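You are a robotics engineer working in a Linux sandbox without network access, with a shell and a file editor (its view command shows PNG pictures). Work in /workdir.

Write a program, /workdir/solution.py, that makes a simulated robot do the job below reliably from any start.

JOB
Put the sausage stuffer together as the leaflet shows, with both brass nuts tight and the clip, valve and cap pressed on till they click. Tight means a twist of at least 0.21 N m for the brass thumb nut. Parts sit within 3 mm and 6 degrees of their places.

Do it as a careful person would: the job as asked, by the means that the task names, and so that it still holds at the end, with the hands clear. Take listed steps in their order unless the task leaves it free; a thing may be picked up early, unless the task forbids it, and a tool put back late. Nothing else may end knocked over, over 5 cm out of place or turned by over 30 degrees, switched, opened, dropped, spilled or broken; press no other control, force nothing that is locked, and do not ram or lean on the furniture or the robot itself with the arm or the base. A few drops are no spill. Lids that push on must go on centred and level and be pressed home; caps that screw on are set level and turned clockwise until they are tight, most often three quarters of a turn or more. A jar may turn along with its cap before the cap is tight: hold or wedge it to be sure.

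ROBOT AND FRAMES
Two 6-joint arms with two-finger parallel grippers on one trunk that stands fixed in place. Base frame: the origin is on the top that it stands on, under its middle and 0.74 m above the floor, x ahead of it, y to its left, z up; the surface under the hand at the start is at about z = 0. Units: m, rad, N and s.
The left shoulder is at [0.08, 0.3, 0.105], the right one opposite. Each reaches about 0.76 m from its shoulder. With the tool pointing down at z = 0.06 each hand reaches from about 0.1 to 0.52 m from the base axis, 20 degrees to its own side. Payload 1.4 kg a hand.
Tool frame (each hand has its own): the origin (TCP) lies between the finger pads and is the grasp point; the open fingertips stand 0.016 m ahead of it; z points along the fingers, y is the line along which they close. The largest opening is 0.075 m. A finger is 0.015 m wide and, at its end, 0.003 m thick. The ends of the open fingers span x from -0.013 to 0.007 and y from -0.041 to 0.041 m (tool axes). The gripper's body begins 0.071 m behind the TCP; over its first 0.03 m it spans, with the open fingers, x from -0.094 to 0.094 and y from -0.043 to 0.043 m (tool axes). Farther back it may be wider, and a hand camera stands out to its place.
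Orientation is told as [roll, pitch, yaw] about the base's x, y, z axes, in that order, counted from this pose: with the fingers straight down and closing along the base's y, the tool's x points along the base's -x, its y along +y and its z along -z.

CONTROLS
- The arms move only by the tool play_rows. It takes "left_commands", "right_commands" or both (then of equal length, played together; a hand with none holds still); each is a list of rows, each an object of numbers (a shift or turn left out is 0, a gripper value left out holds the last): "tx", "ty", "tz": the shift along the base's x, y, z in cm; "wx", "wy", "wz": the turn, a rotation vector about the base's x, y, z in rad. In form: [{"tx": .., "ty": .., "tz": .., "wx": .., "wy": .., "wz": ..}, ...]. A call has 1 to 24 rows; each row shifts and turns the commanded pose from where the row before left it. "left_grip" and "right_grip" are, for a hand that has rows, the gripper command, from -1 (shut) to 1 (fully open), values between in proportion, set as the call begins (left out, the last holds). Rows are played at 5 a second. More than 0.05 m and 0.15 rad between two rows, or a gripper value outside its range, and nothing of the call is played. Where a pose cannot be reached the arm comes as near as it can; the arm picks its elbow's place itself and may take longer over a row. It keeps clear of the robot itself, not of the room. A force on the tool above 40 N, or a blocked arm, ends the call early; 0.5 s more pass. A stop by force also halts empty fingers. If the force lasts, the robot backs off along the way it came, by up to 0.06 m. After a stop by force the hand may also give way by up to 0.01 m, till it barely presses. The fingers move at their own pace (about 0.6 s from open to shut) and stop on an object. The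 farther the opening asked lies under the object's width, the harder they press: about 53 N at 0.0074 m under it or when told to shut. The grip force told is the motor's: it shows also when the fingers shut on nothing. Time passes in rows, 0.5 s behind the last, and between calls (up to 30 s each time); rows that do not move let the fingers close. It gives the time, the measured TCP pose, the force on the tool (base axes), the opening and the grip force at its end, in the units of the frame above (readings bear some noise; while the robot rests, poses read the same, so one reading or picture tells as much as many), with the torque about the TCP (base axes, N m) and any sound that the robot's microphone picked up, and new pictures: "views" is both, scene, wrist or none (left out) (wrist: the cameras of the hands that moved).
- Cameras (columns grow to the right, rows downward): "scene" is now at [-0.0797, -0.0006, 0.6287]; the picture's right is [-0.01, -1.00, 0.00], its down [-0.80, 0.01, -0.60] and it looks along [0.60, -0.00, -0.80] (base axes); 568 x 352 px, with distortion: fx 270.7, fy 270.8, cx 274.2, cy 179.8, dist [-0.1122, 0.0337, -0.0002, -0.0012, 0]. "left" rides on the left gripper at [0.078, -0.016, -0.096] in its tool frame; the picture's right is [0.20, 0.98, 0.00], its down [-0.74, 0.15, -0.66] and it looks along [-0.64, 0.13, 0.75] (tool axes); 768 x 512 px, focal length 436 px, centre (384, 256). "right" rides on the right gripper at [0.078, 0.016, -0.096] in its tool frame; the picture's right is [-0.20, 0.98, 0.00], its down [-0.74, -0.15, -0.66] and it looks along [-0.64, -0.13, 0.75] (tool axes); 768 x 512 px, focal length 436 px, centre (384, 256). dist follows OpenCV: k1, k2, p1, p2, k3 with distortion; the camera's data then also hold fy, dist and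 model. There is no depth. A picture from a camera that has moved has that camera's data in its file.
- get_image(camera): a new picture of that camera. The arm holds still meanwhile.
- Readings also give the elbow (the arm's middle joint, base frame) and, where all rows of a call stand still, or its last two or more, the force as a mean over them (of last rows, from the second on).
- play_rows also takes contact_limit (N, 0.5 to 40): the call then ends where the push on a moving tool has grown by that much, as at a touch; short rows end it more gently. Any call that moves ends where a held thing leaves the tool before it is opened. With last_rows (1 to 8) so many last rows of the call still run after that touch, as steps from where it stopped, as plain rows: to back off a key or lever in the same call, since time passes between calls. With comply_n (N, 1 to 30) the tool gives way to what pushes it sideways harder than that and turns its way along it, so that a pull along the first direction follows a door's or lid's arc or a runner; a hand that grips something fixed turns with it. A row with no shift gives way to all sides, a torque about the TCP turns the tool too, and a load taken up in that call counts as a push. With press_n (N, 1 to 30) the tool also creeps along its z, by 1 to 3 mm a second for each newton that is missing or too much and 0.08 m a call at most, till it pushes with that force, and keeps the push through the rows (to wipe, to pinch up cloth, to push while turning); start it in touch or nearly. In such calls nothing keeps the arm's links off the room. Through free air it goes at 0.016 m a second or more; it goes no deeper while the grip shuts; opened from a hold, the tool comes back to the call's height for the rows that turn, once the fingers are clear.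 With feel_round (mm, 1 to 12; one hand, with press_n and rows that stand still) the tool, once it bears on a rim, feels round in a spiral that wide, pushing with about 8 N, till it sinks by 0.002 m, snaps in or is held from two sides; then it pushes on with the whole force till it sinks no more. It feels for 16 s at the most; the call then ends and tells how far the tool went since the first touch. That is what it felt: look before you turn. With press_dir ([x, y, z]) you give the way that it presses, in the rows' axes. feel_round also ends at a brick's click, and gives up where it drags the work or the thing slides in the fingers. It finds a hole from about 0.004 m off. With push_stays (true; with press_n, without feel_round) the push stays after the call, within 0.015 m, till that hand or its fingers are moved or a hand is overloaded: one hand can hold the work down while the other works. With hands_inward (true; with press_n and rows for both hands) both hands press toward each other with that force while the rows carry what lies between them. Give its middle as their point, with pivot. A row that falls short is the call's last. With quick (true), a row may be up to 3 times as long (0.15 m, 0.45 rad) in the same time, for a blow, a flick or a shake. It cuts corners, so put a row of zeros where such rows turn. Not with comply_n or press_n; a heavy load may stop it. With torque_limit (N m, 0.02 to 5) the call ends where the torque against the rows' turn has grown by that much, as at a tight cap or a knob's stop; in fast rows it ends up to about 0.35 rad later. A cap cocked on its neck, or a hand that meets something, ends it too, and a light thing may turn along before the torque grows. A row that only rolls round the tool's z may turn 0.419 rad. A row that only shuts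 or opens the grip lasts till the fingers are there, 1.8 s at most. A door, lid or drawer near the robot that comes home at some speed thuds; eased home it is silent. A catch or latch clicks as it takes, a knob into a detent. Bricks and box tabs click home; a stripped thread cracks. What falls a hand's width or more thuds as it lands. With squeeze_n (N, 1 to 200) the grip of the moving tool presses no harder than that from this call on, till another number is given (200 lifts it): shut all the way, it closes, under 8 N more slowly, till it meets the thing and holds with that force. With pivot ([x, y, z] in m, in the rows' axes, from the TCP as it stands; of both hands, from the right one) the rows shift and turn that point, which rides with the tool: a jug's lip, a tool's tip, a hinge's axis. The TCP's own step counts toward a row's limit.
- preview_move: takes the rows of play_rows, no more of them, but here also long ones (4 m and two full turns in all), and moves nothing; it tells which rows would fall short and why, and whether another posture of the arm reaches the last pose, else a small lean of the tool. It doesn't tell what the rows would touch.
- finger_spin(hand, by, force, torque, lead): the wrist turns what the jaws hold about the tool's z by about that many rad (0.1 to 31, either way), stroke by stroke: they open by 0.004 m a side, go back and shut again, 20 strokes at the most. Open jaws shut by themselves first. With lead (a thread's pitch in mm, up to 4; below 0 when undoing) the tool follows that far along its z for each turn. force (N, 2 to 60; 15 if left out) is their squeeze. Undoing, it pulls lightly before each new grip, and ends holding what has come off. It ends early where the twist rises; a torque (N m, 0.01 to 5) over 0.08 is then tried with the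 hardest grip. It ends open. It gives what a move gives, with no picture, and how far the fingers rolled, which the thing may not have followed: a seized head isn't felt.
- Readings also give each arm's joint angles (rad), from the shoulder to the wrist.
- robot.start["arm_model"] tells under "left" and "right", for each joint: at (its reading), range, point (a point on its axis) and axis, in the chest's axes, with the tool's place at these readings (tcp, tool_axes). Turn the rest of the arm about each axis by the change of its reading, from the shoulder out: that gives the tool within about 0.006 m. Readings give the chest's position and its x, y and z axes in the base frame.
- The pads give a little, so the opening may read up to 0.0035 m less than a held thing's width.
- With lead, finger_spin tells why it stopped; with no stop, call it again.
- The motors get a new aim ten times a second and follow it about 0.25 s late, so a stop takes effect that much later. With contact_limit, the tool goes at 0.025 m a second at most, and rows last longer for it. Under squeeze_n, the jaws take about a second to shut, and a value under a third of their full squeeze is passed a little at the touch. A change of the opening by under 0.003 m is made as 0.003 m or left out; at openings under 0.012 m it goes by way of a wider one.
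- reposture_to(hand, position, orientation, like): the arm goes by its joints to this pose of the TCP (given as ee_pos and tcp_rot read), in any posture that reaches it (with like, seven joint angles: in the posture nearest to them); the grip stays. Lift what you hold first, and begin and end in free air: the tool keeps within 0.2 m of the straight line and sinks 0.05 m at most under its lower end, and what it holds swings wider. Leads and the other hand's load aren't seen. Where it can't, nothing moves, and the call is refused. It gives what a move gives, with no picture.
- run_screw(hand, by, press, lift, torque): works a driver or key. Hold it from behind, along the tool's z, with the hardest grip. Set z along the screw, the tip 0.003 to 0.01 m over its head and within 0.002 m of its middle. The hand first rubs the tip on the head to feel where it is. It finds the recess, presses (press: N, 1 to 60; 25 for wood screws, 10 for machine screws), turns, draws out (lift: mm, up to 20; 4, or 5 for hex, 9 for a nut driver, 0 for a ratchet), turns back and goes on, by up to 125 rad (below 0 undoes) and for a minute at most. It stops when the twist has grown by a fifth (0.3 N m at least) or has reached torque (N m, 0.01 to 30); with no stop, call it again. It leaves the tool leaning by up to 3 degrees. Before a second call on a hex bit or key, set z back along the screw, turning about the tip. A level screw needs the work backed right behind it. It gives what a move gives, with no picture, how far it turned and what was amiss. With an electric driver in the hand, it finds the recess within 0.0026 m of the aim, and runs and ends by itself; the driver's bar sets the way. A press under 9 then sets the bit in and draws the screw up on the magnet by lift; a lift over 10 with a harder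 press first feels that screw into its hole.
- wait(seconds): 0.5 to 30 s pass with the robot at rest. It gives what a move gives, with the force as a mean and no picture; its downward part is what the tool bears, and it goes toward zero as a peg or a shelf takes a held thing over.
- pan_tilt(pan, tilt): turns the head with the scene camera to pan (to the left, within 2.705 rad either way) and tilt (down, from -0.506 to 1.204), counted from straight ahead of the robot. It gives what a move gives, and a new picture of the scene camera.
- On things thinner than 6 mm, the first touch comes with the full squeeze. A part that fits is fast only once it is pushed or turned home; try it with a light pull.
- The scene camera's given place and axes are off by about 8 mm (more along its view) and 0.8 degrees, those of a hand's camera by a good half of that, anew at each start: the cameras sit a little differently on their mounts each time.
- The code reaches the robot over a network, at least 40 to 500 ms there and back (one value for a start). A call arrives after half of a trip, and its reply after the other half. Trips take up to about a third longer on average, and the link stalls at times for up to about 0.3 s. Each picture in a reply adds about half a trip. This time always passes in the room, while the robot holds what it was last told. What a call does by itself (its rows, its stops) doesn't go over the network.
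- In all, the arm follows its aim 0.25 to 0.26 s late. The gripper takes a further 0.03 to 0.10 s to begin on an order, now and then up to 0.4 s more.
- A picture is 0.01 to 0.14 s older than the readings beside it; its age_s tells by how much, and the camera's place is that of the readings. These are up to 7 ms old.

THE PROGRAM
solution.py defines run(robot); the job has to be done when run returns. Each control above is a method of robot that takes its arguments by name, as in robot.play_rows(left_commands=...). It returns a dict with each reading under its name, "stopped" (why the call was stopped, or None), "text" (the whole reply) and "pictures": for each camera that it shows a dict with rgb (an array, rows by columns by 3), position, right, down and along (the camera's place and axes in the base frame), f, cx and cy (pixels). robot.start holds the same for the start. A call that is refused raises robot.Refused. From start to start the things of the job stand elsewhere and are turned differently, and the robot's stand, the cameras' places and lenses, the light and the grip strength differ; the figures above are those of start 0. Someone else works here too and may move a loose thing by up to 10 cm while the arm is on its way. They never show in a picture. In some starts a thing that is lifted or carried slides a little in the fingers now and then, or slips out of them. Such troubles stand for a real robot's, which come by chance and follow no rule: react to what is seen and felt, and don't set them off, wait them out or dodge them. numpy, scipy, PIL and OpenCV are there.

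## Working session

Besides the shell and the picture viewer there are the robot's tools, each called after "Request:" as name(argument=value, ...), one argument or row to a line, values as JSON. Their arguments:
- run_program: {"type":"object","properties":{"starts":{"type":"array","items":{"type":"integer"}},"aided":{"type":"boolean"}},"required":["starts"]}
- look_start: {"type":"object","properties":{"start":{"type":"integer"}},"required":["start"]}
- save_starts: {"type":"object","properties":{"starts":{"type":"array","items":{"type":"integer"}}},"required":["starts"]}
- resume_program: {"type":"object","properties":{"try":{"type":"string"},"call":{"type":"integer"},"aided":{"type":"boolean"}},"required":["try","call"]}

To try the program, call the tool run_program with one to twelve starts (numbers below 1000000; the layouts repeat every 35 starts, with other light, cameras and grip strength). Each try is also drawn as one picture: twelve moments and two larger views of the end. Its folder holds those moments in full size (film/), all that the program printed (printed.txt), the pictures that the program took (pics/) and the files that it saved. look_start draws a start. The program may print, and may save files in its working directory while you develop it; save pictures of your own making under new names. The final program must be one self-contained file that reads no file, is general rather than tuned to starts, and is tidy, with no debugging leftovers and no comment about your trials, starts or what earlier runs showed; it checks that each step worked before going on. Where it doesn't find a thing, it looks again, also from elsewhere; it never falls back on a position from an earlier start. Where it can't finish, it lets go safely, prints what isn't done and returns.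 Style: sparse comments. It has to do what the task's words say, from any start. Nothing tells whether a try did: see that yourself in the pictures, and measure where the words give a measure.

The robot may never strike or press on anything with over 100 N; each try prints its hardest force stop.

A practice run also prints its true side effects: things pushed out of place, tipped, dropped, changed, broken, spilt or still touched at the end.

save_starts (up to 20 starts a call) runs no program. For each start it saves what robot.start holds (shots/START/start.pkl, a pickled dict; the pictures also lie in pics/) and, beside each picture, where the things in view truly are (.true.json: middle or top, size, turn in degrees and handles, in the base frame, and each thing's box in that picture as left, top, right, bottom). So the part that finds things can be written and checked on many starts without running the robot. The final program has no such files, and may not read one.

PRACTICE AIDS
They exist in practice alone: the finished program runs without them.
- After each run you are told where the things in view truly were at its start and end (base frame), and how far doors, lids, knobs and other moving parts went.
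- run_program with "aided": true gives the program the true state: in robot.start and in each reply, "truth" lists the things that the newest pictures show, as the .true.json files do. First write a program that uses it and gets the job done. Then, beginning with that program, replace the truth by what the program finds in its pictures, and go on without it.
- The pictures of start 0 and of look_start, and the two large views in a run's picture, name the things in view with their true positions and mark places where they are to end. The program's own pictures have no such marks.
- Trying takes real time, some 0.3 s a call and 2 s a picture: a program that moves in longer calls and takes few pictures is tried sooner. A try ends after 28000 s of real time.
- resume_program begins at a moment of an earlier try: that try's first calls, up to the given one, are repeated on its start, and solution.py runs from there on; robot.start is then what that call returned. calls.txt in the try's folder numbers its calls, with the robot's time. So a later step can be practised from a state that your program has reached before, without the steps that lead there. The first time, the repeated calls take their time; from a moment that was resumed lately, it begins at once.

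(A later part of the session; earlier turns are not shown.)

```bash
cd /workdir && cat src/g_motion.py; cat dev/l.sh; cat dev/o.py
```

```text
# ---------------------------------------------------------------- moving an arm

TOOL_DOWN = np.diag([-1.0, 1, -1])
ROW_KEYS = ('tx', 'ty', 'tz', 'wx', 'wy', 'wz')
JOINT_WEIGHT = np.array([1.0, 1.0, 0.8, 0.5, 0.45, 0.3])
# By how much each joint trails its aim, how much that varies, and how far a load pulls it off (rad)
FRICTION = np.array([1.0, 2.0, 3.0, 8.5, 5.5, 7.0]) * 1e-3
SCATTER = np.array([1.0, 2.5, 3.0, 3.5, 2.5, 3.0]) * 1e-3
DROOP = np.array([1, 6, 10, 30, 20, 10]) * 1e-3
STIFFNESS = np.array([250, 300, 300, 30, 22, 12])


class Trouble(Exception):
    pass


class Missing(Trouble):
    def __init__(self, body):
        super().__init__(f'the {body.kind} is not where it was')
        self.body = body


def within_limits(q):
    if np.maximum(LOW - q, q - HIGH).max() > 0.12:
        raise Trouble('a pose is out of reach')
    return np.clip(q, LOW + 0.005, HIGH - 0.005)


class Arm:
    """Drives one soft arm so that its true tool, as calibrated, follows poses in the base frame."""

    def __init__(self, world, name, start):
        self.world, self.name, self.side = world, name, 1 if name == 'left' else -1
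        self.calibration = Calibration(world.belief, self.side, inverse(self.side, self.told_pose(start)))
        self.read(start)
        self.told_mount = inv(self.told_pose(start)) @ Picture(start['pictures'][name]).told
        self.camera = Camera(world.belief, self.told_mount, spread(4.5, 0.3), self.calibration)
        self.aim, self.bias, self.doubt = self.q, np.zeros(6), SCATTER ** 2
        self.held, self.grasped, self.held_width = None, None, 0
        self.barred, self.crowded = [], []

    def told_pose(self, reply):
        roll, pitch, yaw = reply[self.name + '_tcp_rot']
        return pose(reply[self.name + '_ee_pos'], rz(yaw) @ ry(pitch) @ rx(roll) @ TOOL_DOWN)

    def moved_to(self, told):
        self.calibration.moved_to(inverse(self.side, told))

    def read(self, reply):
        self.moved_to(self.told_pose(reply))
        self.width, self.joints = reply[self.name + '_width'], reply[self.name + '_joint angles']
        self.force, self.torque = (np.array(reply[f'{self.name}_ft_{key}']) for key in ('force', 'torque'))

    @property
    def q(self):
        return self.calibration.q

    @property
    def T(self):
        return self.calibration.T

    @property
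    def angles(self):
        return inverse(self.side, self.T)

    @property
    def gap_mm(self):
        return round(self.width / MM)

    @property
    def load(self):
        return apply(self.held.local, self.held.shape.cloud) if self.held else None

    @property
    def empty(self):
        return self.width < min(0.45 * self.held_width, 4 * MM)

    def play(self, aims, **options):
        """Sends joint aims as rows; gives the reason if the robot stopped early."""
        poses = [forward(self.side, self.aim)]
        for q in aims:
            poses += line(poses[-1], forward(self.side, q), 0.048, 0.145)
        for k in range(0, len(poses) - 1, 24):
            reply = self.world.call('play_rows', **self.rows(poses[k:k + 25]), **options)
            stopped = reply['stopped'] or ('a row fell short' if 'out of reach' in reply['text'] else None)
            if stopped:
                self.relax()
                return stopped
        self.aim = aims[-1]
        return None

    def rows(self, poses):
        steps = [np.r_[100 * (B[:3, 3] - A[:3, 3]), rotvec(B[:3, :3] @ A[:3, :3].T)] for A, B in zip(poses, poses[1:])]
        return {self.name + '_commands': [dict(zip(ROW_KEYS, step.round(5).tolist())) for step in steps]}

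    def allowed(self, poses):
        """Asks the robot's guard against self-collision about a way, and remembers the posture that it bars."""
        poses = np.array(poses)[np.unique(np.linspace(len(poses) - 1, 0, 24).round().astype(int))]
        aims = within_limits(np.array([self.aim] + [self.calibration.reading_for(T) + self.bias for T in poses]))
        verdict = self.world.call('preview_move', **self.rows(forward(self.side, aims)))['text']
        short = re.search(r'\(row (\d+)', verdict)
        if short:
            note('barred', self.name, verdict[:200])
            postures = self.crowded if 'other arm' in verdict else self.barred
            postures.append(inverse(self.side, poses[int(short[1]) - 1]))
        return not short

    def command(self, aim):
        """Sets the aim outright; rows only add to what the robot was last told."""
        self.aim = np.clip(aim, LOW + 0.005, HIGH - 0.005)
        T = forward(self.side, self.aim)
        R = T[:3, :3] @ TOOL_DOWN
        angles = np.arctan2(R[2, 1], R[2, 2]), -np.arcsin(R[2, 0]), np.arctan2(R[1, 0], R[0, 0])
        try:
            self.world.call('reposture_to', hand=self.name, position=T[:3, 3].tolist(),
                            orientation=np.array(angles).tolist(), like=self.joints)
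        except Trouble as trouble:
            note('RELAX', trouble)
            self.doubt = self.doubt + DROOP ** 2

    def relax(self):
        """Puts the aim, which a stop leaves unknown, where the arm is."""
        self.command(self.q + self.bias)

    def follow(self, poses, **options):
        return self.steer([self.calibration.reading_for(T) for T in poses], **options)

    def cruise(self, path, **options):
        """Follows a long way and sets the aim anew near its end, as the robot's sum of the rows drifts."""
        if len(path) > 6:
            start, stopped = self.q, self.follow(path[:-3], rest=0, free=False, **options)
            if stopped:
                return stopped
            self.command(self.aim)
            self.doubt, path = self.doubt + (DROOP * min(norm(self.q - start), 0.5)) ** 2, path[-3:]
        return self.follow(path, **options)

    def steer(self, readings, rest=2, wait=0, free=True, **options):
        """Moves through free air, leading each joint by its friction and learning its lasting error."""
        aims, start, last = [], self.q, self.q
        lead = np.clip(self.aim - self.q - self.bias, -FRICTION, FRICTION)
        for q in readings:
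            lead = lead + (FRICTION * np.sign(q - last) - lead) * np.minimum(abs(q - last) / 0.001, 1)
            aims.append(within_limits(q + self.bias + lead))
            last = q
        stopped = self.play([self.aim] * wait + aims + aims[-1:] * rest, **options)
        if free and not stopped:
            self.doubt = self.doubt + (0.35 * SCATTER) ** 2 + (DROOP * min(norm(self.q - start), 0.5)) ** 2
            gain = self.doubt / (self.doubt + SCATTER ** 2 + FRICTION ** 2 * (abs(self.q - start) < SCATTER))
            self.bias += gain * (self.aim - self.q - lead - self.bias)
            self.doubt *= 1 - gain
        return stopped

    def glide(self, goal, step=0.012, **options):
        return self.follow(line(self.T, goal, step), **options)

    def retreat(self, goal, step=0.006, **options):
        """Glides toward a pose as far as the joints allow."""
        way = line(self.T, goal, step)
        room = self.calibration.room(inverse(self.side, np.array(way)))
        count = np.argmax(np.r_[room < min(self.calibration.room(self.angles), -0.03), True])
        return self.follow(way[:count], **options) if count else None

    def miss(self, goal, point):
        return apply(goal, point) - apply(self.T, point)

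    def settle(self, goal, point=np.zeros(3), within=0.7 * MM, tries=4, **options):
        for _ in range(tries):
            if norm(self.miss(goal, point)) < within and norm(twist_between(self.T, goal)[3:]) < 0.8 * DEG:
                break
            if self.glide(goal, **options):
                break

    def lean(self, base, force, point):
        """Offsets the aim so that the joints' springs push a point of the tool with a force, and no other way."""
        points, axes, T = chain(self.side, self.q)
        aim = base + np.cross(axes, apply(T, point) - points[:6]) @ force / STIFFNESS
        return self.play([np.clip(q, LOW + 0.005, HIGH - 0.005) for q in ((self.aim + aim) / 2, aim, aim, aim)])

    def jaws(self, opening, squeeze=200):
        return {'squeeze_n': squeeze, self.name + '_grip': 2 * min(opening / FULL_OPENING, 1) - 1}

    def grip(self, opening, squeeze=200):
        self.play([self.aim], **self.jaws(opening, squeeze))

    def sliding(self, shift, turn):
        """The covariance of the held part's twist if it slides and swings between the pads."""
        lever = adjoint(pose(self.grasped, inv(self.held.local)[:3, :3]))
        return lever @ spread((shift, 0.1, shift), (0.2 * turn, turn, 0.2 * turn)) @ lever.T

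    def changed_load(self):
        self.calibration.shake(0.7)
        self.doubt = self.doubt + DROOP ** 2
#!/bin/bash
# l.sh RUN [from-pattern] [all]
if [[ $1 == *.* ]]; then f=$(printf /workdir/runs/%03d_start%s/log.txt ${1%.*} ${1#*.}); else f=$(ls -d /workdir/runs/$1*|head -1)/log.txt; fi
if [ -n "$3" ]; then cat $f; else grep -v "saw \|found \|^ *\^\|^ *~\|^    [a-zA-Z_]" $f; fi | sed -n "/${2:-.}/,\$p" | sed 's/File "solution.py", //' | cut -c1-170
exec(open('/workdir/dev/runs.py').read())
R=Run(sys.argv[1]); ims=[]; lab=[]
for a in sys.argv[2:]:
    c,*k=a.split(':'); k=k[0].split(',') if k else None; plain=c.endswith('p'); full=c.endswith('f'); c=int(c.rstrip('pf'))
    ims.append(R.overlay(c,k,(640,430),full=full,plain=plain)); lab.append(a)
mont(ims,min(3,len(ims)) if len(ims)!=4 else 2,labels=lab)
```

```bash
cd /workdir && dev/l.sh 44.387 "= valve" | head -150
```

```text
#536 1090s ===== valve
#537 1090s move valve right True 
#547 1133s pick valve [-0.0 0.0 0.0 | 0.0 0.0 0.0] opening 21.00
#549 1137s pick valve [0.1 -0.1 0.0 | 0.0 0.0 0.1] opening 21.00
#552 1143s at grasp [ 0.33  0.67 -0.37]
#553 1144s width 12.40 14
#563 1164s put down [-0.55  1.36  0.02]
#567 1168s move valve right False 
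#574 1190s pick valve [-1.0 -0.1 -1.4 | -0.0 0.0 0.0] opening 21.00
#576 1193s       MISSED nut sup 0.36 col 0.91 len 704 sur 1.1  
#576 1193s pick valve [-1.0 -0.3 -1.3 | -0.0 0.0 0.0] opening 21.00
#578 1198s at grasp [ 0.41 -0.19 -0.6 ]
#579 1199s width 12.40 14
#581 1202s       MISSED nut sup 0.36 col 0.91 len 665 sur 1.8  
#595 1225s look valve [0.9 1.7 37.5 | 0.6 -0.4 -0.0]
#599 1231s look valve [-1.3 -0.2 10.8 | 0.1 0.3 0.0]
#602 1234s look valve [-0.8 -0.1 10.4 | 0.3 0.3 0.0]
#603 1239s    reply: stopped in row 9 (right hand): the force on the tool changed by as much as was asked
#606 1240s look valve [0.1 1.4 4.2 | 1.6 0.3 -0.0]
#606 1240s probe True in by 0.62
#607 1244s    rub 0 [-0.11 -1.44 -0.  ] 3 [-0.8 -0.5 1.8 | 0.5 -0.3 0.0] [ 1.44 -0.93  7.1 ]
#608 1246s    rub 1 [ 0.92  0.57 -0.  ] 1.73 [0.2 0.6 1.2 | 0.5 -0.3 -0.0] [ 2.36 -6.21  7.38]
#609 1247s    rub 2 [-0.23 -0.32 -0.  ] 0.67 [-0.2 1.0 1.0 | 0.6 -0.2 -0.0] [ 6.83 -6.83  7.37]
#610 1249s    rub 3 [-0.19 -0.7  -0.  ] 0.88 [-0.3 1.0 0.8 | 0.6 -0.2 -0.0] [ 5.32 -6.93  8.98]
#611 1251s    rub 4 [-0.44 -1.13 -0.  ] 1.52 [-0.5 1.1 0.5 | 0.4 -0.5 -0.0] [ 6.33 -5.39  7.38]
#614 1252s look valve [0.1 1.6 3.4 | 1.2 -0.5 -0.0]
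#614 1252s coaxed 4 [0.1 1.6 3.4 | 1.2 -0.5 -0.0]
#618 1257s look valve [0.5 2.0 4.2 | -1.5 6.5 0.0]
#620 1261s       MISSED piston sup 0.21 col 0.34 len 385 sur 20.2  
#621 1261s look valve [-1.6 0.7 10.7 | -1.4 -2.1 0.0]
#622 1265s    reply: stopped in row 3 (right hand): the force on the tool changed by as much as was asked
#624 1266s       MISSED piston sup 0.41 col 0.35 len 322 sur 1.8  
#625 1266s look valve [-1.1 0.8 8.3 | -1.3 -2.1 0.0]
#625 1266s probe True in by -3.51
#626 1270s    rub 0 [ 1.04 -0.83 -0.  ] 3 [4.5 -2.3 -2.1 | -1.1 -2.2 0.0] [-5.5   3.59  5.96]
#629 1271s look valve [3.1 -3.6 0.2 | -1.0 -2.7 -0.0]
#629 1271s coaxed 0 [3.1 -3.6 0.2 | -1.0 -2.7 -0.0]
#632 1275s look valve [3.4 0.4 0.1 | 0.3 -1.1 0.0]
#632 1275s slid False
#633 1279s pressed 6.00 [-0.5  3.8  8.9] [3.1 -0.0 -2.3 | 0.2 -1.2 0.0]
#634 1281s pressed 11.00 [-6.1 -5.4  9.9] [3.0 0.2 -2.9 | 0.1 -1.3 0.0]
#635 1283s pressed 16.00 [-5.2 -1.3 15.9] [4.0 1.8 -4.0 | 0.6 -1.5 0.0]
#636 1284s pressed 21.00 [-8.1 -3.5 17.4] [4.2 1.5 -6.3 | 0.6 -1.6 0.0]
#637 1286s pressed 26.00 [-6.4 -2.4 21.3] [5.3 1.0 -8.8 | 0.4 -2.1 0.0]
#638 1288s pressed 31.00 [-6.8 -0.9 24. ] [5.3 0.6 -15.0 | -0.2 -3.0 0.0]
#639 1289s pressed 36.00 [-8.1 -4.2 25.4] [4.8 0.8 -16.4 | -0.0 -2.9 0.0]
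#640 1291s pressed 41.00 [-6.6 -0.8 33.4] [5.4 1.4 -17.4 | 0.2 -3.0 0.0]
#643 1292s look valve [2.4 4.4 -0.5 | -3.0 -0.1 0.0]
#647 1301s       MISSED frame sup 0.69 col 0.55 len 1468 sur 31.5  
#648 1301s look valve [-0.2 -0.7 8.7 | -7.0 -1.6 0.0]
#650 1305s       MISSED piston sup 0.07 col 0.60 len 109 sur 0.4  
#651 1305s       MISSED nut sup 0.32 col 0.23 len 185 sur 0.0  
#651 1305s look valve [0.0 1.3 6.9 | 3.8 -1.5 0.0]
#652 1309s    reply: stopped in row 4 (right hand): the force on the tool changed by as much as was asked
#654 1310s       MISSED piston sup 0.25 col 0.56 len 118 sur 2.7  
#655 1310s       MISSED nut sup 0.27 col 0.07 len 138 sur 0.0  
#655 1310s look valve [-1.6 3.7 8.6 | 3.9 -0.3 0.0]
#655 1310s probe True in by -3.94
#656 1314s    rub 0 [ 1.65 -3.71 -0.01] 3 [2.3 -2.5 0.7 | -0.4 -2.4 0.0] [ 1.28 -0.61  1.67]
#659 1315s       MISSED nut sup 0.26 col 0.11 len 140 sur 0.0  
#659 1315s look valve [-0.3 -2.5 2.3 | -0.0 -1.9 0.0]
#659 1315s coaxed 0 [-0.3 -2.5 2.3 | -0.0 -1.9 0.0]
#662 1318s look valve [-0.5 1.3 1.9 | 1.0 0.2 -0.0]
#662 1318s slid False
#663 1322s pressed 6.00 [0.5 2.4 5.7] [-0.5 0.7 0.5 | 0.5 0.5 -0.0]
#664 1324s pressed 11.00 [-1.7 -0.2  8.1] [-0.8 1.1 -0.5 | 0.6 0.6 -0.0]
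#665 1326s pressed 16.00 [-5.9 -1.1 13.2] [-0.6 1.6 -2.1 | 0.7 0.5 -0.0]
#666 1328s pressed 21.00 [-6.4 -3.2 16.6] [0.4 2.3 -3.7 | 1.0 0.1 -0.0]
#667 1329s pressed 26.00 [-8.  -3.3 20. ] [1.1 3.1 -5.2 | 1.2 -0.3 -0.0]
#668 1331s pressed 31.00 [-7.3 -3.1 21.5] [1.7 2.6 -10.0 | 0.9 -1.0 -0.0]
#669 1332s pressed 36.00 [-6.1 -0.3 25.2] [1.8 2.2 -14.1 | 1.0 -0.8 -0.0]
#670 1334s pressed 41.00 [-8.  -4.6 26.9] [1.4 2.5 -15.0 | 1.0 -0.8 -0.0]
#672 1335s       MISSED piston sup 0.22 col 0.57 len 108 sur 3.4  
#673 1335s look valve [-0.4 4.4 1.0 | 2.9 1.2 -0.0]
#674 1340s    reply: right hand out of reach, approached as far as the arm can: row 1 (row 1: the arm can't take that pose from this posture; short by 0.0 m and 0.052 rad
#678 1345s       MISSED yoke sup 0.30 col 0.00 len 127 sur 0.9  
#678 1345s look valve [0.7 5.9 -2.0 | 2.1 3.5 -0.0]
#679 1345s move valve left False 
#690 1400s       MISSED piston sup 0.27 col 0.92 len 663 sur 8.8  
#690 1400s pick valve [0.1 -0.4 -0.0 | -1.2 0.3 0.4] opening 21.00
#692 1404s       MISSED piston sup 0.28 col 0.93 len 831 sur 43.2  
#692 1404s pick valve [0.2 -0.7 -0.0 | -2.0 0.4 0.7] opening 21.00
#697 1413s at grasp [-2.22  0.34 -0.77]
#698 1414s width 12.40 14
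#700 1417s       MISSED barrel sup 0.35 col 0.54 len 800 sur 8.0  
#700 1417s       MISSED piston sup 0.05 col 0.85 len 977 sur 0.3  
#706 1425s       MISSED barrel sup 0.14 col 0.79 len 1223 sur 2.2  
#706 1425s       MISSED piston sup 0.10 col 0.98 len 764 sur 15.6  
#712 1436s       MISSED barrel sup 0.18 col 0.80 len 1225 sur 3.3  
#712 1436s       MISSED piston sup 0.12 col 0.98 len 761 sur 4.1  
#713 1436s       MISSED piston sup 0.24 col 0.09 len 211 sur 0.4  
#713 1436s look valve [-2.3 -1.3 31.6 | -0.1 1.7 -0.0]
#714 1441s    reply: stopped in row 4 (left hand): the force on the tool changed by as much as was asked
#716 1442s       MISSED barrel sup 0.23 col 0.74 len 1264 sur 3.4  
#716 1442s       MISSED piston sup 0.11 col 0.98 len 713 sur 4.0  
#717 1442s look valve [-3.4 -2.0 22.4 | -6.3 -1.7 -0.0]
#718 1449s    reply: stopped in row 6 (left hand): the force on the tool changed by as much as was asked
#720 1450s       MISSED barrel sup 0.26 col 0.71 len 1209 sur 2.0  
#720 1450s       MISSED piston sup 0.16 col 0.97 len 713 sur 6.1  
#721 1450s look valve [-2.4 -0.8 22.3 | -2.9 -0.3 -0.0]
#722 1455s    reply: stopped in row 3 (left hand): the force on the tool changed by as much as was asked
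#724 1456s       MISSED barrel sup 0.30 col 0.75 len 1213 sur 1.9  
#724 1456s       MISSED piston sup 0.19 col 0.97 len 722 sur 1.2  
#724 1456s       MISSED cap sup 0.00 col 0.00 len 0 sur 0.0  
#725 1456s look valve [0.0 1.9 22.8 | -2.0 -1.6 0.0]
#725 1456s probe True in by -17.92
#726 1462s    rub 0 [ 0.15 -2.09 -0.  ] 3 [-0.3 0.6 20.9 | -0.2 0.1 0.0] [ 1.04  4.52 10.57]
#727 1464s    rub 1 [ 0.45 -0.54 -0.  ] 3.52 [0.4 0.7 20.9 | -0.2 0.1 -0.0] [-5.19 -2.65  7.37]
#728 1466s    rub 2 [-0.46 -0.42 -0.  ] 3.44 [-0.1 0.8 20.9 | 0.1 0.2 -0.0] [ 0.4   1.64 10.69]
#729 1468s    rub 3 [-0.25 -0.46 -0.  ] 3.28 [-0.2 1.0 20.9 | 0.2 0.1 0.0] [-0.13 -1.28  7.82]
#730 1469s    rub 4 [-0.47 -0.99 -0.  ] 3.70 [-0.9 1.5 20.4 | 0.4 0.0 0.0] [ 0.13 -1.78  8.24]
#731 1471s    rub 5 [ 0.3  -2.07 -0.  ] 5.07 [0.5 0.4 20.6 | 0.4 0.0 -0.0] [ 0.16  3.98 12.25]
#732 1473s    rub 6 [-0.45 -1.34 -0.  ] 5.77 [0.7 0.0 20.4 | 0.3 0.1 -0.0] [-1.78  0.31  8.44]
#733 1474s    rub 7 [ 0.19 -0.74 -0.  ] 7.01 [1.0 0.5 20.5 | 0.3 0.1 -0.0] [-5.46 -1.22  8.54]
#734 1476s    rub 8 [ 0.35 -0.34 -0.  ] 8.30 [1.7 1.2 20.7 | -0.1 0.3 -0.0] [-6.41 -3.97  8.95]
#735 1478s    rub 9 [-0.8  0.  -0. ] 8.49 [-7.1 5.5 19.9 | 0.5 1.6 0.0] [-0.28 -3.6   6.05]
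#736 1479s    rub 10 [ 6.77 -3.75 -0.  ] 6.49 [0.4 3.7 20.3 | 0.7 0.6 0.0] [-2.99  2.62 11.76]
#737 1481s    rub 11 [-2.02 -2.59 -0.  ] 6.46 [-3.2 3.3 19.8 | 0.3 0.4 0.0] [-1.74 -1.71  7.27]
#739 1482s       MISSED barrel sup 0.27 col 0.66 len 1244 sur 2.1  
#739 1482s       MISSED piston sup 0.16 col 0.98 len 745 sur 9.5  
#740 1482s look valve [-1.7 9.0 21.8 | 8.8 -0.8 0.0]
#740 1482s coaxed 11 [-1.7 9.0 21.8 | 8.8 -0.8 0.0]
#742 1490s    reply: stopped in row 4 (left hand): the force on the tool changed by as much as was asked
#744 1491s       MISSED barrel sup 0.31 col 0.74 len 1311 sur 6.8  
#744 1491s       MISSED piston sup 0.16 col 0.95 len 1142 sur 15.9  
#745 1491s look valve [1.1 14.8 17.5 | -1.3 1.4 -0.0]
#746 1496s    reply: stopped in row 6 (left hand): the force on the tool changed by as much as was asked
#748 1497s       MISSED barrel sup 0.34 col 0.78 len 1164 sur 6.8  
#748 1497s       MISSED piston sup 0.18 col 0.95 len 1234 sur 11.3  
#748 1497s       MISSED valve sup 0.30 col 0.44 len 108 sur 0.3  
#749 1497s look valve [1.4 14.6 17.2 | 0.5 0.3 -0.0]
#750 1503s    reply: stopped in row 6 (left hand): the force on the tool changed by as much as was asked
#752 1504s       MISSED barrel sup 0.33 col 0.71 len 1194 sur 5.0  
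#752 1504s       MISSED piston sup 0.15 col 0.94 len 1301 sur 18.0  
#753 1504s look valve [1.2 14.6 16.8 | 1.4 -0.4 -0.0]
#753 1504s probe True in by -12.15
#754 1510s    rub 0 [ -1.35 -14.49  -0.  ] 3 [2.0 10.4 15.2 | 2.3 -0.1 -0.0] [-0.96  5.49 13.55]
#755 1512s    rub 1 [ -1.9  -10.13  -0.  ] 4.50 [3.1 9.6 14.8 | 2.3 -0.4 -0.0] [ 0.5   3.35 14.64]
#756 1513s    rub 2 [-3.1  -9.13 -0.  ] 6.00 [2.6 9.9 14.5 | 2.2 -0.5 -0.0] [ 1.82  2.99 16.36]
#757 1515s    rub 3 [-2.98 -9.44 -0.  ] 7.50 [2.6 9.4 14.0 | 2.1 -0.5 -0.0] [ 1.58  4.54 17.82]
#758 1516s    rub 4 [-3.25 -9.39 -0.  ] 9.00 [2.9 8.7 13.9 | 2.0 -0.6 -0.0] [ 0.37  5.37 15.74]
#759 1518s    rub 5 [-3.49 -9.3  -0.  ] 9.00 [2.5 8.8 14.0 | 2.0 -0.6 -0.0] [-0.83  4.9  16.82]
#760 1520s    rub 6 [-2.41 -9.76 -0.  ] 9.00 [3.4 8.3 13.8 | 2.0 -0.6 -0.0] [-2.43  6.15 14.81]
#761 1522s    rub 7 [-2.45 -8.97 -0.  ] 9.00 [3.4 8.3 13.8 | 2.1 -0.6 -0.0] [-3.06  4.77 14.96]
#762 1523s    rub 8 [-2.09 -8.04 -0.  ] 9.00 [3.5 8.0 13.8 | 1.9 -0.5 -0.0] [-1.27  4.43 14.96]
#763 1525s    rub 9 [-2.63 -6.7  -0.  ] 9.00 [3.4 8.1 13.8 | 1.8 -0.6 -0.0] [ 0.3   2.57 15.82]
#764 1527s    reply: heard: snap
#764 1527s    rub 10 [-3.7  -6.29 -0.  ] 9.00 [2.2 8.5 13.4 | 1.3 -0.5 -0.0] [ 0.57  2.07 14.96]
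#766 1528s       MISSED barrel sup 0.37 col 0.69 len 1139 sur 4.9  
#766 1528s       MISSED piston sup 0.16 col 0.87 len 756 sur 2.6  
```

```bash
cd /workdir && dev/l.sh 44.387 "= valve" all | sed -n '/^#612/,/^#647/p' | cut -c1-140; cat runs/044_start387/calls.txt | sed -n '603,645p' | cut -c1-160
```

```text
603 1239.1 s play_rows
604 1240.2 s reposture_to
605 1240.5 s get_image
606 1241.6 s get_image
607 1243.9 s play_rows
608 1245.6 s play_rows
609 1247.3 s play_rows
610 1249.1 s play_rows
611 1250.8 s play_rows
612 1251.9 s reposture_to
613 1252.2 s get_image
614 1253.1 s get_image
615 1255.5 s play_rows
616 1257.0 s play_rows
617 1257.4 s get_image
618 1258.5 s get_image
619 1261.2 s play_rows
620 1261.6 s get_image
621 1262.8 s get_image
622 1265.1 s play_rows
623 1266.1 s reposture_to
624 1266.5 s get_image
625 1267.9 s get_image
626 1270.2 s play_rows
627 1271.3 s reposture_to
628 1271.7 s get_image
629 1272.7 s get_image
630 1275.1 s play_rows
631 1275.4 s get_image
632 1276.6 s get_image
633 1279.3 s play_rows
634 1281.0 s play_rows
635 1282.7 s play_rows
636 1284.3 s play_rows
637 1286.0 s play_rows
638 1287.7 s play_rows
639 1289.4 s play_rows
640 1291.1 s play_rows
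641 1292.2 s reposture_to
642 1292.6 s get_image
643 1293.7 s get_image
644 1297.8 s play_rows
645 1299.3 s play_rows
```

```bash
cd /workdir && python3 dev/o.py 44.387 605:valve,piston 613:valve,piston 617:valve,piston 620:valve,piston 624:valve,piston 628:valve,piston && cp /tmp/m.png /tmp/m1.png && python3 dev/o.py 44.387 606:valve,piston 614:valve,piston 618:valve,piston 621:valve,piston 625:valve,piston 629:valve,piston
```

```text
(no output)
```

View /tmp/m1.png

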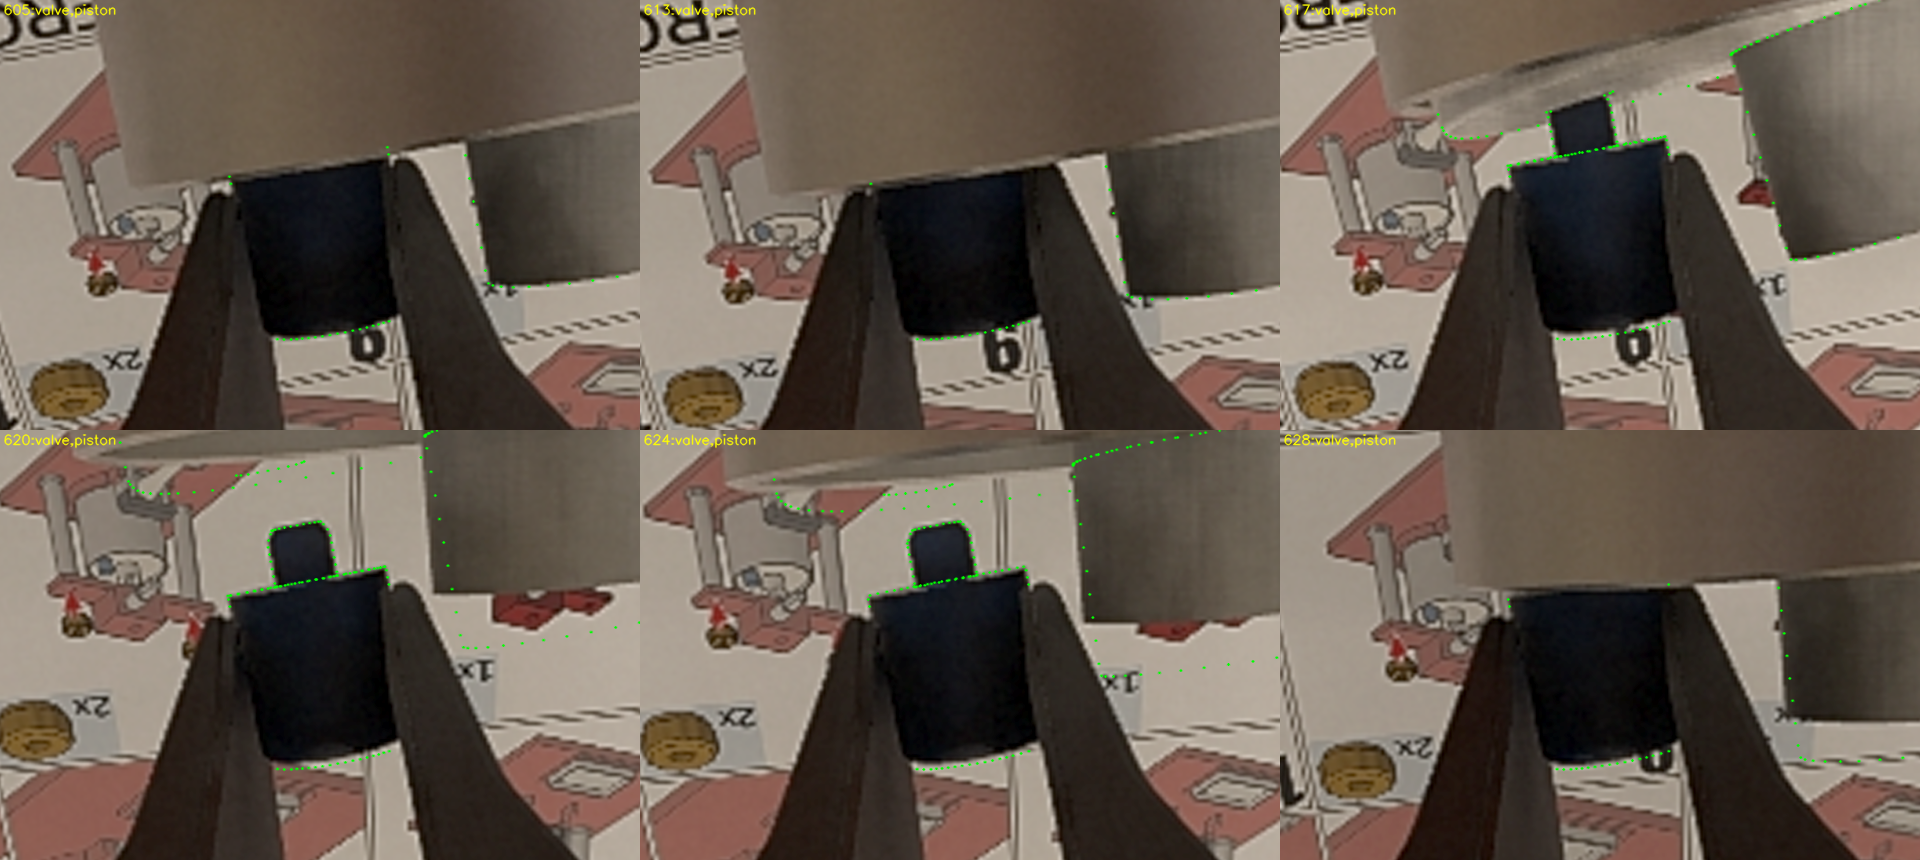

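View /tmp/m.png

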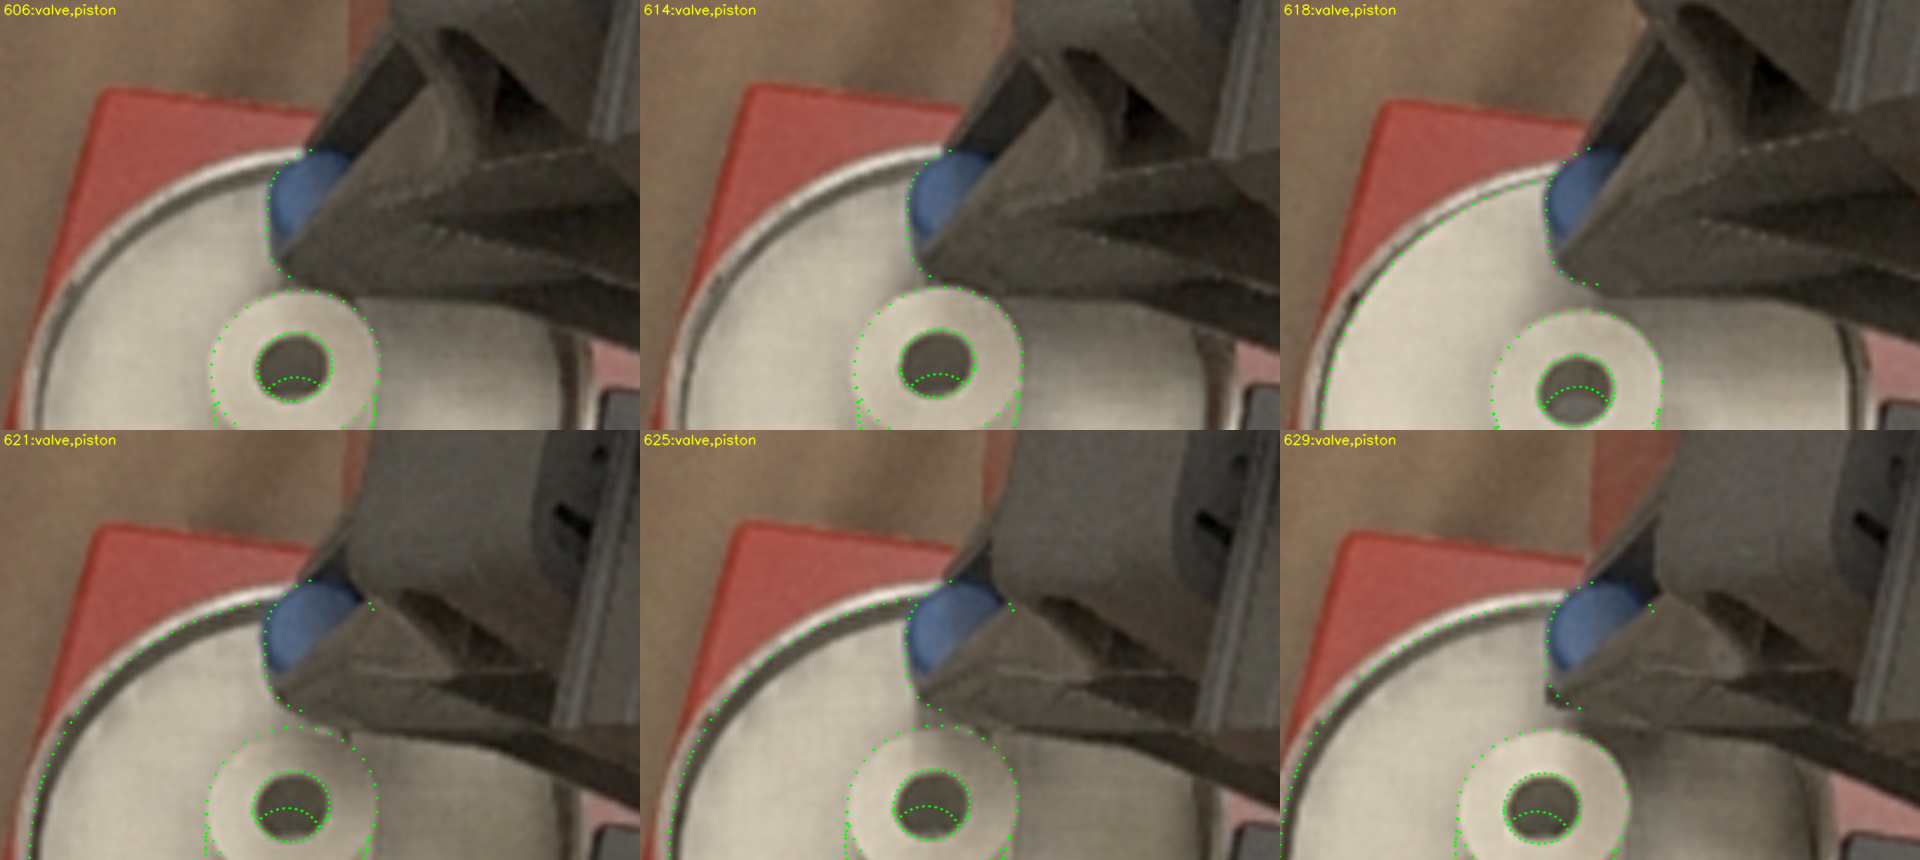

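```bash
cd /workdir && cat src/b_shapes.py | sed -n 1,152p | cut -c1-140; cat dev/valve.py
```

```text
# ---------------------------------------------------------------- parts

RED, STEEL, MEAT, WHITE, BLUE, BRASS, BLACK, WOOD, PAPER, TABLE, HOLE = range(11)
FRONT = rx(np.pi / 2)
UPRIGHT, ON_SIDE, UPSIDE_DOWN = np.eye(3), rx(np.pi / 2), rx(np.pi)
ALL_ROUND = rz(np.arange(24) * 15 * DEG)
HALF_TURN = rz(np.array([0, np.pi]))
SLANTS = ry(np.array([-90, -67, -45, -22, 22, 45, 67, 90]) * DEG) @ EX
VENT = np.array([24.4, 0, 18])

# Where to pinch a part (mm): the middle, the closing axis, the width, and half the faces' length and height
Site = collections.namedtuple('Site', 'centre axis width half_length half_height cost rough', defaults=[0, False])


class Shape:
    """A part's looks and bulk, the turns that leave it alike, how it can lie and where it can be pinched."""

    def __init__(self, lofts, alike=(UPRIGHT,), rests=(UPRIGHT,), sites=(), lean=180, glare=0.1, key=None, rough=()):
        self.mesh, self.glare = Mesh(lofts), glare * MM
        self.rough_sites = [self.rough_site(axis) for axis in rough]
        self.alike, self.round, self.sites, self.lean = pose(R=np.array(alike)), len(alike) > 4, sites, lean
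        self.rests = [pose(-(self.mesh.vertices @ R[2]).min() * EZ, R) for R in rests]
        self.cell = np.clip(self.mesh.radius / 30, 2.5 * MM, 6 * MM)
        skin = self.mesh.surface(self.cell / 2.5)[0]
        self.tree, self.corner = cKDTree(skin), skin.min(0) - 0.08
        empty = np.ones(np.ceil((skin.max(0) + 0.08 - self.corner) / self.cell).astype(int), bool)
        empty[tuple(((skin - self.corner) / self.cell).astype(int).T)] = False
        self.field = (ndimage.distance_transform_edt(empty) * self.cell).astype(np.float32)
        self.cloud = self.mesh.surface(np.clip(self.mesh.radius / 10, 3 * MM, 8 * MM))[0]
        self.corners = np.array(list(itertools.product(*zip(skin.min(0), skin.max(0)))))
        self.patches = self.mesh.surface(self.mesh.radius / 12)
        self.key, point = key or (lofts[0][0], self.patches[0][self.patches[2] == lofts[0][0]].mean(0) / MM)
        self.key_point = np.multiply(point, MM)

    def rough_site(self, axis):
        """A pinch across the whole part, which may turn it but gets it out of a corner."""
        reach = (self.mesh.vertices - self.mesh.centre) @ axis
        centre = self.mesh.centre + axis * (reach.max() + reach.min()) / 2
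        return Site(centre / MM, axis, round(np.ptp(reach) / MM), 3, 3, 5 + 4 * abs(axis[0] * axis[2]), True)

    def angle_between(self, A, B):
        """How far two poses are turned from each other, short of the turns that leave the part alike."""
        traces = np.einsum('nij,ij->n', self.alike[:, :3, :3], A[:3, :3].T @ B[:3, :3])
        return np.arccos(np.clip(A[:3, 2] @ B[:3, 2] if self.round else (traces.max() - 1) / 2, -1, 1))

    def distance(self, points):
        cells = np.clip(((points - self.corner) / self.cell).astype(int), 0, np.array(self.field.shape) - 1)
        d = self.field[cells[..., 0], cells[..., 1], cells[..., 2]]
        near = d < 2.1 * self.cell
        d[near] = self.tree.query(points[near])[0]
        return d


def frame_shape():
    ring = [[(r * np.cos(a), r * np.sin(a), z) for r, z in ((39.7, 14), (39.7, 25.8), (46, 25.8), (46, 14))]
            for a in np.linspace(-54.6, 234.6, 56) * DEG]
    rim = [[(x * (37.1 + out), y * (26.3 + out) - 115, z) for x, y in ((1, -1), (1, 1), (-1, 1), (-1, -1))]
           for out, z in ((3.3, 14), (3.3, 17.2), (0, 17.2), (0, 14))]
    post = [(12, 14), (12, 17.8), (9, 20.1), (9, 144), (3.7, 144), (3.7, 170), (2.5, 171.3), (0, 171.3)]
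    lofts = [(RED, slab(179.7, 209.6, 4.1, [(120, 1.4), (0, 1.4, 4.2), (0, 14, 4.2), (120, 14)], at=(0, -45, 0))),
             (RED, np.array(ring)), (RED, np.array(rim))]
    for s in (-1, 1):
        lofts += [(RED, box(s * 23.5, s * 29.8, -51.7, -34.3, 14, 27.4)), (STEEL, lathe(post, at=(s * 70, 0, 0)))]
    return Shape(lofts, glare=0.3)


def barrel_shape():
    lofts = [(MEAT, lathe([(37.3, 95), (37.3, 71), (0, 71)], n=72)),
             (STEEL, lathe([(0, 0), (39.5, 0), (39.5, 95), (37.3, 95)], n=72)),
             (STEEL, box(-22, 22, -45.4, -33, 3.5, 41)), (STEEL, box(-22, 22, -53.4, -45.4, 3.5, 6.5))]
    for s in (-1, 1):
        lofts += [(STEEL, box(s * 18, s * 22.1, -53.4, -45.4, 6.5, 41)),
                  (STEEL, box(s * 13.5, s * 18, -53.4, -50.6, 6.5, 39))]
    return Shape(lofts, sites=[Site(R @ (38.4, 0, 85), R @ EX, 2.2, 1, 10) for R in ALL_ROUND],
                 lean=40, glare=0.4, key=(MEAT, (0, 0, 95)))


def horn_shape():
    flange = prism([(16.9 * x, 16.9 * y, 4.5) for x, y in ((1, -1), (1, 1), (-1, 1), (-1, -1))], 0, 4, R=FRONT)
    tube = lathe([(12.6, 4), (8.05, 32.5), (6.6, 86), (5.4, 86), (5.4, 60)], R=FRONT)
    return Shape([(WHITE, flange), (WHITE, tube)], ry(np.arange(4) * np.pi / 2), (rx(7.2 * DEG), rx(-np.pi / 2)),
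                 [Site((0, -24, 0), EX, 21, 8, 0), Site((0, -44, 0), EX, 16, 10, 0, 1.5)])


def clip_shape():
    lofts = [(BLACK, slab(52, 14.6, 1.9, [(99, 8.9), (0, 8.9), (0, 17.7, 1.9), (99, 17.7)]))]
    lofts += [(BLACK, box(s * 22.7, s * 26, -7.15, 7.15, 0, 8.9)) for s in (-1, 1)]
    return Shape(lofts, HALF_TURN, (UPRIGHT, ON_SIDE, UPSIDE_DOWN), [Site((0, 0, 9), EX, 52, 6, 8)],
                 rough=[EY, EZ, -EZ])


def piston_shape():
    return Shape([(WHITE, lathe([(0, 0), (36, 0, 1.5), (36, 6)], n=64)), (BLUE, lathe([(36, 6), (36, 11)], n=64)),
                  (WHITE, lathe([(36, 11), (36, 18, 1), (11, 18)], n=64)),
                  (WHITE, lathe([(11, 18), (11, 36), (4.9, 36), (4.9, 18)])),
                  (HOLE, lathe([(3.05, 0), (3.05, -18)], at=VENT, n=20))],
                 sites=[Site((0, 0, 28), R @ EX, 22, 0, 8) for R in ALL_ROUND[:12]], lean=50)


def yoke_shape():
    lofts = [(RED, box(-86, 86, -15.9, 15.9, 0.3, 9.7)), (RED, box(-19.8, 33.8, -21.9, 21.9, 10, 45)),
             (STEEL, lathe([(9, 22), (9, 43.9), (0, 43.9)], at=(16, 0, 28.2), R=FRONT)),
             (STEEL, box(11.4, 20.6, -67.9, -43.9, 23.6, 32.8))]
    lofts += [(HOLE, lathe([(r, z), (r, 0)], at=(x, 0, 0), n=24))
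              for x, r, z in ((-70, 4.9, 9.7), (70, 4.9, 9.7), (0, 6.5, 45))]
    return Shape(lofts, lean=60, sites=[Site((7, -3, 33), EX, 53.6, 10, 12), Site((-5, 0, 35), EY, 43.8, 10, 10, 0.4)])


def crank_shape():
    socket = [[(5.2 * x, y, 5.2 * z) for x, z in ((1, -1), (1, 1), (-1, 1), (-1, -1))] for y in (0, -22)]
    grip = [(0, 19.8), (5.4, 19.8), (10.3, 27.2), (10.3, 60.6), (5.85, 65), (0, 65)]
    return Shape([(STEEL, lathe([(0, 0), (11, 0), (11, 22), (0, 22)], R=FRONT)), (HOLE, np.array(socket)),
                  (STEEL, box(8, 77.7, -19.8, -15.7, -6.4, 6.4)), (BLACK, lathe(grip, at=(70, 0, 0), R=FRONT))],
                 rests=(UPRIGHT, ry(np.pi)), glare=0.4, key=(BLACK, (70, -43, 0)),
                 sites=[Site((33, -17.7, 0), EY, 4.2, 12, 6.4), Site((70, -43, 0), EX, 20.6, 14, 0, 2)])


def rod_shape():
    profile = [(0, 0), (4.5, 0), (4.5, 21), (5.8, 24), (5.8, 115), (6, 116), (6, 129, 1), (0, 129)]
    return Shape([(STEEL, lathe(profile, n=20))], ALL_ROUND, (ON_SIDE,), [Site((0, 0, 120), EX, 12, 0, 8)], glare=0.4,
                 rough=[EX])


def board_shape():
    return Shape([(WOOD, slab(269.6, 67.3, 2, [(150, 0), (0, 0), (0, 10, 1.5), (150, 10)])),
                  (WOOD, lathe([(15.9, 10), (15.9, 34), (5, 34), (5, 10)], at=(-105, 0, 0))),
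                  (WOOD, lathe([(8, 10), (8, 17), (3, 17), (3, 10)], at=(-52.5, 0, 0)))], key=(WOOD, (0, 0, 10)))


@functools.lru_cache()
def shapes():
    lying = (UPRIGHT, ON_SIDE, UPSIDE_DOWN)
    pan = [(99, 0), (0, 0, 1.5), (0, 10), (0.25, 13.7), (1.9, 13.7), (2, 2, 1.5), (99, 2)]
    valve = [(0, -4.8), (2.2, -4.8), (2.75, -3.8), (2.75, 0), (7, 0), (7, 15.6, 1.9), (0, 15.6)]
    nut = [(3.9, 0), (11, 0), (11, 5.1), (13.6, 5.1), (13.6, 15.6), (11.8, 18), (3.9, 18), (3.9, 0)]
    cap = [(6, 0), (11, 0), (11, 21.1, 6.9), (0, 21.1)]
    sheet = slab(420, 297, 1, [(250, -2), (0, -2), (0, 0), (250, 0)], at=rx(63 * DEG) @ (0, 148.5, 0), R=rx(63 * DEG))
    return dict(
        frame=frame_shape(), barrel=barrel_shape(), horn=horn_shape(), clip=clip_shape(), piston=piston_shape(),
        yoke=yoke_shape(), crank=crank_shape(), rod=rod_shape(), board=board_shape(),
        leaflet=Shape([(PAPER, sheet)], glare=3),
        pan=Shape([(STEEL, slab(72, 50, 4.7, pan))], HALF_TURN, lean=60, glare=0.8,
                  sites=[Site((0, 0, 8), EY, 50, 12, 6), Site((34.8, 0, 8), EX, 2.4, 8, 6, 1),
                         Site((0, 23.8, 8), EY, 2.4, 12, 6, 1), Site((-34.8, 0, 8), EX, 2.4, 8, 6, 1),
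                         Site((0, -23.8, 8), EY, 2.4, 12, 6, 1)]),
        valve=Shape([(BLUE, lathe(valve, n=24))], ALL_ROUND, lying[1:], [Site((0, 0, 7.5), EX, 14, 0, 7)],
                    rough=SLANTS),
        nut=Shape([(BRASS, lathe(nut))], ALL_ROUND, lying, [Site((0, 0, 10.4), EX, 27.4, 0, 5.3)], glare=0.25,
                  rough=SLANTS[[0, -1]]),
        cap=Shape([(BLACK, lathe(cap))], ALL_ROUND, lying, [Site((0, 0, 8.5), EX, 22, 0, 8.5)], rough=SLANTS))
"""valve.py RUN... : hold and outcome of each valve insertion"""
exec(open('/workdir/dev/runs.py').read())
for run in sys.argv[1:]:
  for d in sorted(glob.glob('/workdir/runs/%03d_start*'%int(run)),key=lambda d:int(d.split('start')[1])):
    t=open(d+'/log.txt').read()
    if '===== valve' not in t or not os.path.exists(d+'/looks.pkl'): continue
    part=t.split('===== valve')[1].split('=====')[0]; R=Run('%s.%s'%(run,d.split('start')[1])); out=[]
    for l in part.split('\n'):
        m=re.match(r'#(\d+) \d+s +(move|probe|coaxed|slid|TROUBLE|reply.*snap|pressed)(.*)',l)
        if not m: continue
        if m[2]=='move': out.append('\n    M'+m[3][-5]); first=True
        elif m[2]=='probe':
            if first:
                w,arm,pic=R.world(max(k for k in R.looks if k<=int(m[1]))); a=[x for x in w.arms if x.held][0]
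                out.append('%s lean %.0f off%s'%(a.name,np.degrees(np.arccos(-a.T[2,2])),(apply(a.held.local,(0,0,.0075))/MM).round()[[0,2]])); first=False
            out.append('p%.1f'%float(m[3].split()[-1]))
        elif m[2]=='pressed':
            if not out[-1].startswith('P'): out.append('P')
        else: out.append({'coaxed':'c'+m[3].split(' ')[1] if m[3] else '','slid':'s','TROUBLE':'T:'+m[3][:40]}.get(m[2],'SNAP'))
    print(run,d.split('start')[1],*out)
```

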